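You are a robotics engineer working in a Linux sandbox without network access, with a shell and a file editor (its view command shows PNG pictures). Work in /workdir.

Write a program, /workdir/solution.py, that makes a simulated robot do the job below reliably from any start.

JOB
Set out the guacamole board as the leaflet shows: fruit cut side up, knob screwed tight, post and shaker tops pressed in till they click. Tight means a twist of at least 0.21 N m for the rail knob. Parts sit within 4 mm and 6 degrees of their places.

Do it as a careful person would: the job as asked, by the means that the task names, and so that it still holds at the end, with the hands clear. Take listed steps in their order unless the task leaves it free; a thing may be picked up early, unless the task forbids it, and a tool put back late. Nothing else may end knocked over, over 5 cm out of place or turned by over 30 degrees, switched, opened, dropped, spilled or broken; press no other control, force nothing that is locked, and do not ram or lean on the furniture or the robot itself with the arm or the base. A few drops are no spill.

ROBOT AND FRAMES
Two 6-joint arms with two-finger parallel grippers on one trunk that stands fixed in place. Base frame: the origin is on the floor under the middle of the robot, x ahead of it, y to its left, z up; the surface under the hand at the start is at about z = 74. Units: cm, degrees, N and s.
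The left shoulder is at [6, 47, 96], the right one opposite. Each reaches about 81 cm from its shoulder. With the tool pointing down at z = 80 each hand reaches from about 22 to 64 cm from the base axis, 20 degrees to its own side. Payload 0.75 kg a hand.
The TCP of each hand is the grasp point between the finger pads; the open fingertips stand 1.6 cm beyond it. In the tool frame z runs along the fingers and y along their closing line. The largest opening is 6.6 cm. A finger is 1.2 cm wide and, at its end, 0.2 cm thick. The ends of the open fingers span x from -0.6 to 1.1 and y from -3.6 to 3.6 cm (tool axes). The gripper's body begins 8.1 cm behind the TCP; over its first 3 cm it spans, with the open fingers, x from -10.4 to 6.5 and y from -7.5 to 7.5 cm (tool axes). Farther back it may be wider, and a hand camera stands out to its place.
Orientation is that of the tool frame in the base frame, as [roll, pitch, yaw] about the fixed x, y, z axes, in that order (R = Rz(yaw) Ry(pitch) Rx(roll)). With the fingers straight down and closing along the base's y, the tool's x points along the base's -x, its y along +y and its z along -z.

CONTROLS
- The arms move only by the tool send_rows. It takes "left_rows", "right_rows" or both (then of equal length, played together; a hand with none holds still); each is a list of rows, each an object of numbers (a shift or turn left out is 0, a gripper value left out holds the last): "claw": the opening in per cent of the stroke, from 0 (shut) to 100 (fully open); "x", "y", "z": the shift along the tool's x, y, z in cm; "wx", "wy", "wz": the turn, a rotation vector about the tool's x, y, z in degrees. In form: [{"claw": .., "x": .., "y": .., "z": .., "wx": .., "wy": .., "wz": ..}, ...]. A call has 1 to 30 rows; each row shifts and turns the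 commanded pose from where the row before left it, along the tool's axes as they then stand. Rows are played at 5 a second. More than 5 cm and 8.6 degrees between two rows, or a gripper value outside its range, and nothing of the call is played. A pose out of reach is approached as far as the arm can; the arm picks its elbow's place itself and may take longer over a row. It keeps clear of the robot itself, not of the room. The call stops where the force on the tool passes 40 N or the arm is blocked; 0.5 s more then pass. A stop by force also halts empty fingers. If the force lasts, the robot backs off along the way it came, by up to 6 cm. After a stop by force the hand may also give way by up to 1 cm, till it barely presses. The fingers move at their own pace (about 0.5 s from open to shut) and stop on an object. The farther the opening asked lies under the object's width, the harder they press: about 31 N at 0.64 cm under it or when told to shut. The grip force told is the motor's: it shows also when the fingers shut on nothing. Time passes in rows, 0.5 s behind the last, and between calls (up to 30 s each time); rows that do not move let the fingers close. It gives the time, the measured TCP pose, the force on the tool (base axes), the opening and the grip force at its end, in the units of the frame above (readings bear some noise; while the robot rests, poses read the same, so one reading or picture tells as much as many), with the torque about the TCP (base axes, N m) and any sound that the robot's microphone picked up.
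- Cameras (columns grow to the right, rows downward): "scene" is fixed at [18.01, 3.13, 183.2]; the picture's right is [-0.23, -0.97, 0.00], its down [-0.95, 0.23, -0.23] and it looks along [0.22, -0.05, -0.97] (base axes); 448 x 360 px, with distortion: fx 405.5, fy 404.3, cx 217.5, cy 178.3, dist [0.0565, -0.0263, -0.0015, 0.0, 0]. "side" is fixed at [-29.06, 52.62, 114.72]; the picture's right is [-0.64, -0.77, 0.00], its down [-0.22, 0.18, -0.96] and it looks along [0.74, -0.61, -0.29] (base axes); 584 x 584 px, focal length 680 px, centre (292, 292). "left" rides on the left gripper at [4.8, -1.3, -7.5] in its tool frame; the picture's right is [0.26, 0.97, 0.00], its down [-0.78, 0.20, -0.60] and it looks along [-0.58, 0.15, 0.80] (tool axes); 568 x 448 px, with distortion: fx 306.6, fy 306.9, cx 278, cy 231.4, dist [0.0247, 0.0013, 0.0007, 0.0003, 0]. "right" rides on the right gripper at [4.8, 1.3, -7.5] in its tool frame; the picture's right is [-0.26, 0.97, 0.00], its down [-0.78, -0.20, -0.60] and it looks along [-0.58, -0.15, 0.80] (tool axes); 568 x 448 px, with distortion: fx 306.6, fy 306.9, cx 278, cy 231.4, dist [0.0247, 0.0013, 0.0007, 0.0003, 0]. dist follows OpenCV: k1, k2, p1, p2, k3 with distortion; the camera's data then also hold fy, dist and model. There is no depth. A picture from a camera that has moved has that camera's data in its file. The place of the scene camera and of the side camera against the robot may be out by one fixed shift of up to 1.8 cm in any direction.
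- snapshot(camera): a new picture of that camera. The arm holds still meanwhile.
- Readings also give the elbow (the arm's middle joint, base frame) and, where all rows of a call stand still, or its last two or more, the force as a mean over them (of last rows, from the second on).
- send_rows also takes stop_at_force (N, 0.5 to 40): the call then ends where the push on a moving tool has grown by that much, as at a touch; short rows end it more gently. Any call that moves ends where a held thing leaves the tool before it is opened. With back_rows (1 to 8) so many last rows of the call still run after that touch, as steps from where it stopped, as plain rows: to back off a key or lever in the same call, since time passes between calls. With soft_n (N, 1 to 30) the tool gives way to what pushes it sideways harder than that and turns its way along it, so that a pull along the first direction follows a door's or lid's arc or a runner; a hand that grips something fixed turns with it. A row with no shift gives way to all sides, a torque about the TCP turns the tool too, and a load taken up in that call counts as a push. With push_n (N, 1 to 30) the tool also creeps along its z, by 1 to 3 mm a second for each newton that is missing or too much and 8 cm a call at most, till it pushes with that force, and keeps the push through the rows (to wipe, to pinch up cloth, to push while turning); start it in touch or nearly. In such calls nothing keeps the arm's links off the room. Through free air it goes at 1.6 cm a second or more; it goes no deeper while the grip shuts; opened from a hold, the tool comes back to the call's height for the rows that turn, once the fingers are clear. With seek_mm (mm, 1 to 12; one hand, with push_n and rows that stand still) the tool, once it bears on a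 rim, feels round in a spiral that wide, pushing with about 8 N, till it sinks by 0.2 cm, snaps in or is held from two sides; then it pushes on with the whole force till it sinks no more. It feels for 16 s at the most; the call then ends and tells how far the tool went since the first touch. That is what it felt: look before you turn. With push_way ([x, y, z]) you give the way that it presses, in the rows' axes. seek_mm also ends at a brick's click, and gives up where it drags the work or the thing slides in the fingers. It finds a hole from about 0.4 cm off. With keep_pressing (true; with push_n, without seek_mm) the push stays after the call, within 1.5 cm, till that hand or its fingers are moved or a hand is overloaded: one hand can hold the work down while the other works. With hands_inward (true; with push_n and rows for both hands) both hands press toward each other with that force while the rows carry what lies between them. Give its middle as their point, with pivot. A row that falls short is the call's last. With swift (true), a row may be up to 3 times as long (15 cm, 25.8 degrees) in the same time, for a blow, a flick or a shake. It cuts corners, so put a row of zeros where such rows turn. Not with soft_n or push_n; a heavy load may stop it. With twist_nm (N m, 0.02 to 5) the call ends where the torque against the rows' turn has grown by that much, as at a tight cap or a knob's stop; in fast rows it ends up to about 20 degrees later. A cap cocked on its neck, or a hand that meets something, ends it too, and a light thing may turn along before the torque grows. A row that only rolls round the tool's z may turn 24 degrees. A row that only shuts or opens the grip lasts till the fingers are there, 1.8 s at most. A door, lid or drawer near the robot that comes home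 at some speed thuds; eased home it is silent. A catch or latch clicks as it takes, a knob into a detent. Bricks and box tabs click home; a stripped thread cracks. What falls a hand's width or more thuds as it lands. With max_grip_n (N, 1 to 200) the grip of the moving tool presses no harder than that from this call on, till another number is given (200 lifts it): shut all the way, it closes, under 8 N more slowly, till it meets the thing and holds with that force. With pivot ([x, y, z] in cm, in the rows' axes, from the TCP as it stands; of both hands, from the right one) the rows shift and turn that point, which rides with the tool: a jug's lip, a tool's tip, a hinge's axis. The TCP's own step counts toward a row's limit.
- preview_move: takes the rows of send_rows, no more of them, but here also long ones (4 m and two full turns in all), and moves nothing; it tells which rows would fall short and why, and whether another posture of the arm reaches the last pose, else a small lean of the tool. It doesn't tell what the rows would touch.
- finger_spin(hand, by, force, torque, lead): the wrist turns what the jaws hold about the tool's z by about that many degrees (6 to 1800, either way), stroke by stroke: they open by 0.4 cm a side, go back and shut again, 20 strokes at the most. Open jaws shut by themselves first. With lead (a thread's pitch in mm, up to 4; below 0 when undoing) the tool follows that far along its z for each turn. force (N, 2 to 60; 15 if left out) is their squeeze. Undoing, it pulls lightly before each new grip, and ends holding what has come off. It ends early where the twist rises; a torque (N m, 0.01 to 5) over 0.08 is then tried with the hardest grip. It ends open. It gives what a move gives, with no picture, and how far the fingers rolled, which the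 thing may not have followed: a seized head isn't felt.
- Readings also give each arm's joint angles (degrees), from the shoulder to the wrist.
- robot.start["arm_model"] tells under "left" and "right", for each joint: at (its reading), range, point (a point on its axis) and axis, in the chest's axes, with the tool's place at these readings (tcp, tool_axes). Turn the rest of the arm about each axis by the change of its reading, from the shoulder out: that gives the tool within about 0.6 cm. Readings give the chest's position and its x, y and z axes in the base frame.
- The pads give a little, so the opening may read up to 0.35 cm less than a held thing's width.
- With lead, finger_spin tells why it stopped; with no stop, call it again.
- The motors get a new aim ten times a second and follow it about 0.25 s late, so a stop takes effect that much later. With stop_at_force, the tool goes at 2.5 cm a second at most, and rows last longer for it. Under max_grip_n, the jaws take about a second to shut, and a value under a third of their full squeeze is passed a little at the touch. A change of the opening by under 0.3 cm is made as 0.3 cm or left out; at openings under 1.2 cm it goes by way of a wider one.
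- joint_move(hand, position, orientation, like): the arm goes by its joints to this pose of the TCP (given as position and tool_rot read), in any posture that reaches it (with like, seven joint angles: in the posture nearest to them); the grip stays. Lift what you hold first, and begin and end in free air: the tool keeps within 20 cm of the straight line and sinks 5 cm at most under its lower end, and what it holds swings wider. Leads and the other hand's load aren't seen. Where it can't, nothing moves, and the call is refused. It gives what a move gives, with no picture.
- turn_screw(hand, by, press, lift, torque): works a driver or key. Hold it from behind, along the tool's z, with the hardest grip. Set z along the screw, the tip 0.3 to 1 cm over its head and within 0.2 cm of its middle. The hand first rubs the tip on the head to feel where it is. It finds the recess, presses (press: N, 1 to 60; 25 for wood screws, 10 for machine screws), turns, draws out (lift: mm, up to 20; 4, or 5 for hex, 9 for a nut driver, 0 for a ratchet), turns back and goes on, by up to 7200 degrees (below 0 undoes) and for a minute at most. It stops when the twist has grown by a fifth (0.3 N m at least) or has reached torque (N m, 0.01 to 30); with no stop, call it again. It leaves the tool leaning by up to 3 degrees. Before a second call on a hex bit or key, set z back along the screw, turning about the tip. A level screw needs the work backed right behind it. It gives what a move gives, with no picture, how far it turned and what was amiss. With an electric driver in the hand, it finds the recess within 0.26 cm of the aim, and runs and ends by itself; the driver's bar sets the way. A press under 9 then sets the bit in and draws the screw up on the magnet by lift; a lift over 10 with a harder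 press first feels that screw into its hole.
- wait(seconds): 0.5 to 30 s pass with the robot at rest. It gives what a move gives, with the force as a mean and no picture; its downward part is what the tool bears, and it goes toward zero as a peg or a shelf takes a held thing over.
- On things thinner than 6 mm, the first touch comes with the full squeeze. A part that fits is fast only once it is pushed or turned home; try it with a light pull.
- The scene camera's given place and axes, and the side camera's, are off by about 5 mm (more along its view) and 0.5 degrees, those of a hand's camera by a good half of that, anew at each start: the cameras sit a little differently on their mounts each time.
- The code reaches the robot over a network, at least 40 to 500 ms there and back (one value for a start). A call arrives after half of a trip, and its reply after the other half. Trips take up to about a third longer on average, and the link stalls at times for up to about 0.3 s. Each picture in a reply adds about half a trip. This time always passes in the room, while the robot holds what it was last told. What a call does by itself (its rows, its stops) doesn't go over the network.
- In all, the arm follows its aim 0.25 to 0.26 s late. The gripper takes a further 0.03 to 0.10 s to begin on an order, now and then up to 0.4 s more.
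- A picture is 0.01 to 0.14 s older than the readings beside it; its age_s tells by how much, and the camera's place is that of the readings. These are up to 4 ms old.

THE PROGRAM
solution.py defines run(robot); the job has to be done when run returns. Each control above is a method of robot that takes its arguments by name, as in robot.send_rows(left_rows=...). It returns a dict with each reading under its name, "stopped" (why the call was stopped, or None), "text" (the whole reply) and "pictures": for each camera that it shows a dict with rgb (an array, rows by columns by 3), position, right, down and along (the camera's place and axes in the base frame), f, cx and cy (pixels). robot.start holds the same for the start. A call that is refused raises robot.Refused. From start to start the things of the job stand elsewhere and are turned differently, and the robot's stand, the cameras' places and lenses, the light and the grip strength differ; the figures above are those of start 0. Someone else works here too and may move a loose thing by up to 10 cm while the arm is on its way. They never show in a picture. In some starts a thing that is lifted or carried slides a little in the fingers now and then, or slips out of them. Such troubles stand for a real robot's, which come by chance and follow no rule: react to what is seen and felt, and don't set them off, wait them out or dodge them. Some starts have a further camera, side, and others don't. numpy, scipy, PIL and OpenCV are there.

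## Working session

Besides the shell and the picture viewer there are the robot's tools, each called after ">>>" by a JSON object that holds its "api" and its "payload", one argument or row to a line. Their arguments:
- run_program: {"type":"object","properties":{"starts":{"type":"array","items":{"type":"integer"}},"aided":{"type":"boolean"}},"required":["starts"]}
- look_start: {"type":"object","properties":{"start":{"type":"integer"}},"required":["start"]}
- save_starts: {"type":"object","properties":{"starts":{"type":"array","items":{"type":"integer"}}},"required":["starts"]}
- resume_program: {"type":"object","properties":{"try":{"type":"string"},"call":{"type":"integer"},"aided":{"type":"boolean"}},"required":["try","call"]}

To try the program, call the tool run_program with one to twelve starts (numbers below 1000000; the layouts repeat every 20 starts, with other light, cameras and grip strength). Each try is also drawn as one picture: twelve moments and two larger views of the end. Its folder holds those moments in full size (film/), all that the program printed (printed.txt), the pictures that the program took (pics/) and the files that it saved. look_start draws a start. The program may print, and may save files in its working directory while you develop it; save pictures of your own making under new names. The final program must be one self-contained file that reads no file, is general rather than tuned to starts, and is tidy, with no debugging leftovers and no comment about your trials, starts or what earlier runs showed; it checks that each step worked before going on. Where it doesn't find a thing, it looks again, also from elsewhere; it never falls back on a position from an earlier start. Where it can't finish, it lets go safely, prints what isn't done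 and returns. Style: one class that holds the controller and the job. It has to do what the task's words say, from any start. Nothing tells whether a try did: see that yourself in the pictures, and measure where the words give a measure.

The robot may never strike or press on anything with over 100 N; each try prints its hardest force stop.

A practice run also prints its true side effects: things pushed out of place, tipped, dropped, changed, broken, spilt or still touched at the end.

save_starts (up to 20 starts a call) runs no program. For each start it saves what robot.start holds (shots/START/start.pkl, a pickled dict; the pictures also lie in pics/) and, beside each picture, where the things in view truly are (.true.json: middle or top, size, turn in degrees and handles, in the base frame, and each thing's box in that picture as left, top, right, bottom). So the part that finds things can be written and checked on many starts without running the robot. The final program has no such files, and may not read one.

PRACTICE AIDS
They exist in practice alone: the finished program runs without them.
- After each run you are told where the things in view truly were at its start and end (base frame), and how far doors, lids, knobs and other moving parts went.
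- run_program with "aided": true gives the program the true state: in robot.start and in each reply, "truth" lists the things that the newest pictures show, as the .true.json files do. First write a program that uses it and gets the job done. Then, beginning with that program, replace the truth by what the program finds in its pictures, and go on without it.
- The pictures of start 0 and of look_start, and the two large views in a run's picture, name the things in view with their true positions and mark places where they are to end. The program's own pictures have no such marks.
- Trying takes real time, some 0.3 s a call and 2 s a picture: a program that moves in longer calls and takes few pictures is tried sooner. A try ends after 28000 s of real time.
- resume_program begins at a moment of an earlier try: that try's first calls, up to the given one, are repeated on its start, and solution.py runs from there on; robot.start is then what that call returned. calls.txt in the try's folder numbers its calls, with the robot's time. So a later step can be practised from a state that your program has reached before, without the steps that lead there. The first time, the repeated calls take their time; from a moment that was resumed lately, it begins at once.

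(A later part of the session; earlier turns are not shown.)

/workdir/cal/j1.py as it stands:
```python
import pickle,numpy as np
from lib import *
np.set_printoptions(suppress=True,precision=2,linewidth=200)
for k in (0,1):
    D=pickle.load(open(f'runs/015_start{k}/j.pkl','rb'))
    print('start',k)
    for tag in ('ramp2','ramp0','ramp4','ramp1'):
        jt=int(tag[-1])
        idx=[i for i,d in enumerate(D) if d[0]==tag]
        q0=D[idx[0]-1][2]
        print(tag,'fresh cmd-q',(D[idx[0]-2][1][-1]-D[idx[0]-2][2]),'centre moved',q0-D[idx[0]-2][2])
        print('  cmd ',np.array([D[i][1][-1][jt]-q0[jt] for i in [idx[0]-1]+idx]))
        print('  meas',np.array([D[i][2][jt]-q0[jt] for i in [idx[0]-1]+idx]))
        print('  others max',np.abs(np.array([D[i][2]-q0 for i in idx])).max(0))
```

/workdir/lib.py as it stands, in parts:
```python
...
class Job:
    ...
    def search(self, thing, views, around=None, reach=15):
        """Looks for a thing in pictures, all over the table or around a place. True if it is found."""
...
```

```bash
cd /workdir && sed 's/015_/016_/; s/for k in (0,1)/for k in (0,1,2,3)/' cal/j1.py > cal/j3.py && ./py cal/j3.py | grep -v "  cmd\|fresh"; head -3 runs/016_start4/out.txt; sed -n 10,14p runs/016_start4/out.txt
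```

```text
start 0
  meas [ 0.   -0.03  0.04  0.43  0.37  0.67  0.83  1.28  1.61  1.57  1.66  1.64  1.51  1.4   1.16  1.02  0.69  0.62  0.26  0.1   0.14 -0.22 -0.42 -0.6 ]
  others max [0.05 0.22 1.66 0.18 0.36 0.1 ]
  meas [ 0.   -0.02 -0.03 -0.02 -0.01  0.26  0.27  0.27  0.32  0.33  0.33  0.34  0.35  0.34  0.35  0.34  0.3   0.29  0.29  0.21  0.11  0.02 -0.07 -0.12]
  others max [0.35 0.14 0.19 0.2  0.63 0.2 ]
  meas [ 0.   -0.09 -0.3   0.17  0.18  0.18  0.46  0.47  0.49  0.9   1.02  1.05  1.16  0.35  0.36  0.38  0.36  0.12  0.16  0.16  0.18 -0.52 -0.52 -0.5 ]
  others max [0.02 0.09 0.22 0.28 1.16 0.09]
  meas [ 0.    0.01 -0.01 -0.01  0.17  0.47  0.49  1.02  1.25  1.42  1.46  1.44  1.48  1.47  1.4   1.35  1.41  1.18  0.95  0.59  0.23 -0.02 -0.05 -0.43]
  others max [0.07 1.48 0.23 0.26 0.57 0.09]
start 1
  meas [ 0.    0.01  0.03  0.07  0.41  0.67  0.87  1.01  0.95  1.04  1.07  0.97  0.96  0.83  0.93  0.6   0.54  0.2  -0.11 -0.13 -0.71 -0.8  -0.83 -1.18]
  others max [0.04 0.14 1.18 0.43 0.77 0.33]
  meas [ 0.    0.    0.01 -0.   -0.    0.03  0.12  0.18  0.22  0.37  0.38  0.39  0.39  0.4   0.37  0.39  0.39  0.37  0.36  0.25  0.27  0.11  0.06  0.05]
  others max [0.4  0.15 0.17 0.19 0.34 0.29]
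  meas [ 0.    0.03  0.15  0.08  0.08  0.61  0.66  0.71  0.71  0.74  0.79  0.8   0.69  0.93  1.    0.7   0.6   0.31  0.4   0.44 -0.37 -0.35 -0.35 -0.12]
  others max [0.04 0.19 0.3  0.09 1.   0.12]
  meas [ 0.   -0.01  0.04  0.03  0.04  0.1   0.7   0.74  1.2   1.17  1.14  1.14  1.25  1.24  1.22  1.25  1.1   0.98  0.81  0.52  0.52  0.2  -0.21 -0.21]
  others max [0.05 1.25 0.32 0.25 0.62 0.31]
start 2
  meas [ 0.    0.05  0.14  0.39  0.49  0.38  0.77  0.97  1.19  1.38  1.47  1.42  1.39  1.43  1.32  1.2   0.98  1.    0.79  0.53  0.15  0.04 -0.46 -0.77]
  others max [0.04 0.26 1.47 0.18 0.61 0.61]
  meas [ 0.   -0.03 -0.04 -0.03  0.01  0.03  0.18  0.21  0.21  0.31  0.29  0.36  0.38  0.4   0.39  0.39  0.36  0.22  0.22  0.11 -0.02 -0.07 -0.17 -0.2 ]
  others max [0.4  0.26 0.36 0.2  0.73 0.35]
  meas [ 0.    0.02 -0.09  0.22  0.59  0.43  0.89  0.56  1.    1.35  1.02  1.21  1.23  0.94  0.86  0.62  0.39  0.27  0.31 -0.34 -0.44 -0.46 -0.56 -1.18]
  others max [0.05 0.22 0.2  0.25 1.35 0.59]
  meas [ 0.    0.01  0.03  0.01  0.25  0.68  0.76  1.08  1.27  1.41  1.42  1.44  1.44  1.4   1.42  1.34  1.1   1.06  0.72  0.33  0.04 -0.11 -0.22 -0.83]
  others max [0.08 1.44 0.23 0.24 0.56 0.54]
start 3
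  meas [ 0.   -0.08  0.02  0.25  0.27  0.3   0.92  1.17  1.16  1.21  1.25  1.15  1.11  1.08  1.04  1.09  0.45  0.39  0.39  0.16 -0.31 -0.53 -0.63 -0.65]
  others max [0.06 0.25 1.25 0.25 0.44 0.7 ]
  meas [ 0.   -0.01  0.01  0.01  0.05  0.11  0.2   0.26  0.38  0.53  0.54  0.54  0.52  0.53  0.55  0.53  0.48  0.43  0.23  0.12 -0.02 -0.03 -0.16 -0.15]
  others max [0.55 0.15 0.24 0.28 0.45 0.38]
  meas [ 0.   -0.08  0.28  0.58  0.78  0.88  0.95  0.82  1.27  1.35  1.58  1.37  1.    0.59  1.05  0.69  0.65  0.56  0.56  0.22  0.06  0.   -0.06  0.04]
  others max [0.07 0.24 0.33 0.32 1.58 0.48]
  meas [ 0.    0.06  0.02  0.05  0.19  0.52  0.77  0.85  1.16  1.35  1.41  1.4   1.35  1.36  1.32  1.34  1.21  1.    0.65  0.23  0.08 -0.14 -0.58 -0.77]
  others max [0.06 1.41 0.29 0.3  0.77 0.52]
[2 2s]  travel left [12. 22. 98.] clear 76.93 rows 0 8 0 leeway 17.90
[4 4s]    EXTRA preview_move {'right hand would fall short': "row 11, 12, 13, 14, 15, 16, 17, 18, 19, 20, 21, 22, 23, 24, 25 (row 11: the arm would meet the robot's body; short by 0.5 cm and 0.0 degrees; no clear posture reaches the last pose from here)"}
[4 4s] 0 0 77 5 right hand would fall short: row 11, 12, 13, 14, 15, 16, 17, 18, 19, 20, 21, 22, 23, 24, 25 (row 11: the arm would meet the robot's body; short by 0.5 cm and 0.0 degrees; no clear posture reaches the last pose from here)
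[8 4s]    EXTRA preview_move {'right hand would fall short': "row 11, 12, 13, 14, 15, 16, 17, 18, 19, 20, 21, 22, 23, 24, 25 (row 11: the arm would meet the robot's body; short by 0.6 cm and 0.0 degrees; no clear posture reaches the last pose from here)"}
[8 4s] 0 0 77 -30 right hand would fall short: row 11, 12, 13, 14, 15, 16, 17, 18, 19, 20, 21, 22, 23, 24, 25 (row 11: the arm would meet the robot's body; short by 0.6 cm and 0.0 degrees; no clear posture reaches the last pose from here)
[9 4s]    EXTRA preview_move {'right hand would fall short': "row 13, 14, 15, 16, 17, 18, 19, 20, 21, 22, 23, 24, 25 (row 13: the arm would meet the robot's body; short by 1.1 cm and 0.0 degrees; no clear posture reaches the last pose from here)"}
[9 4s] 0 0 83 5 right hand would fall short: row 13, 14, 15, 16, 17, 18, 19, 20, 21, 22, 23, 24, 25 (row 13: the arm would meet the robot's body; short by 1.1 cm and 0.0 degrees; no clear posture reaches the last pose from here)
[10 4s]    EXTRA preview_move {'right hand would fall short': "row 13, 14, 15, 16, 17, 18, 19, 20, 21, 22, 23, 24, 25 (row 13: the arm would meet the robot's body; short by 1.0 cm and 0.0 degrees; no clear posture reaches the last pose from here)"}
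```

```bash
cd /workdir && python3 - <<'E'
import re,collections
T=collections.OrderedDict()
for l in open('runs/016_start4/out.txt'):
    m=re.match(r'\[\d+ \d+s\] (\d+) (\d+) (\d+) (-?\d+) (.*)',l)
    if m:
        r=re.search(r'\(row (\d+): (.*?); short by ([\d.]+)',m[5])
        T.setdefault(m.groups()[:3],[]).append(f"{31-int(r[1])+float(r[3]):.1f}{'' if 'body' in r[2] else '('+r[2][:14]+')'}" if r else '-')
for k,v in T.items(): print('lean,yaw,z',k,v)
E
```

```text
lean,yaw,z ('0', '0', '77') ['20.5', '20.6', '20.6', '20.6', '20.6']
lean,yaw,z ('0', '0', '83') ['19.1', '19.0', '19.0', '19.0', '19.0']
lean,yaw,z ('0', '0', '92') ['-', '-', '-', '-', '-']
lean,yaw,z ('25', '0', '77') ['18.8', '18.8', '18.7', '18.7', '18.7']
lean,yaw,z ('25', '0', '83') ['11.2', '11.2', '11.2', '11.2', '11.2']
lean,yaw,z ('25', '0', '92') ['-', '-', '-', '-', '-']
lean,yaw,z ('50', '0', '77') ['15.9', '16.5', '16.4', '15.9', '17.1(joint 6 at its)']
lean,yaw,z ('50', '0', '83') ['13.0', '13.1', '13.1', '13.1', '13.1']
lean,yaw,z ('50', '0', '92') ['-', '-', '-', '-', '-']
lean,yaw,z ('25', '45', '77') ['18.0', '18.1', '18.1', "23.8(the arm can't )", '18.1']
lean,yaw,z ('25', '45', '83') ['13.9', '13.9', '14.0', '13.8', '13.8']
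lean,yaw,z ('25', '45', '92') ['-', '-', '-', '-', '-']
lean,yaw,z ('0', '90', '77') ['23.8', '23.8', '23.8', '23.8', '23.8']
lean,yaw,z ('0', '90', '83') ['22.2', '22.2', '22.2', '22.2', '22.2']
lean,yaw,z ('0', '90', '92') ['-', '-', '-', '-', '-']
```

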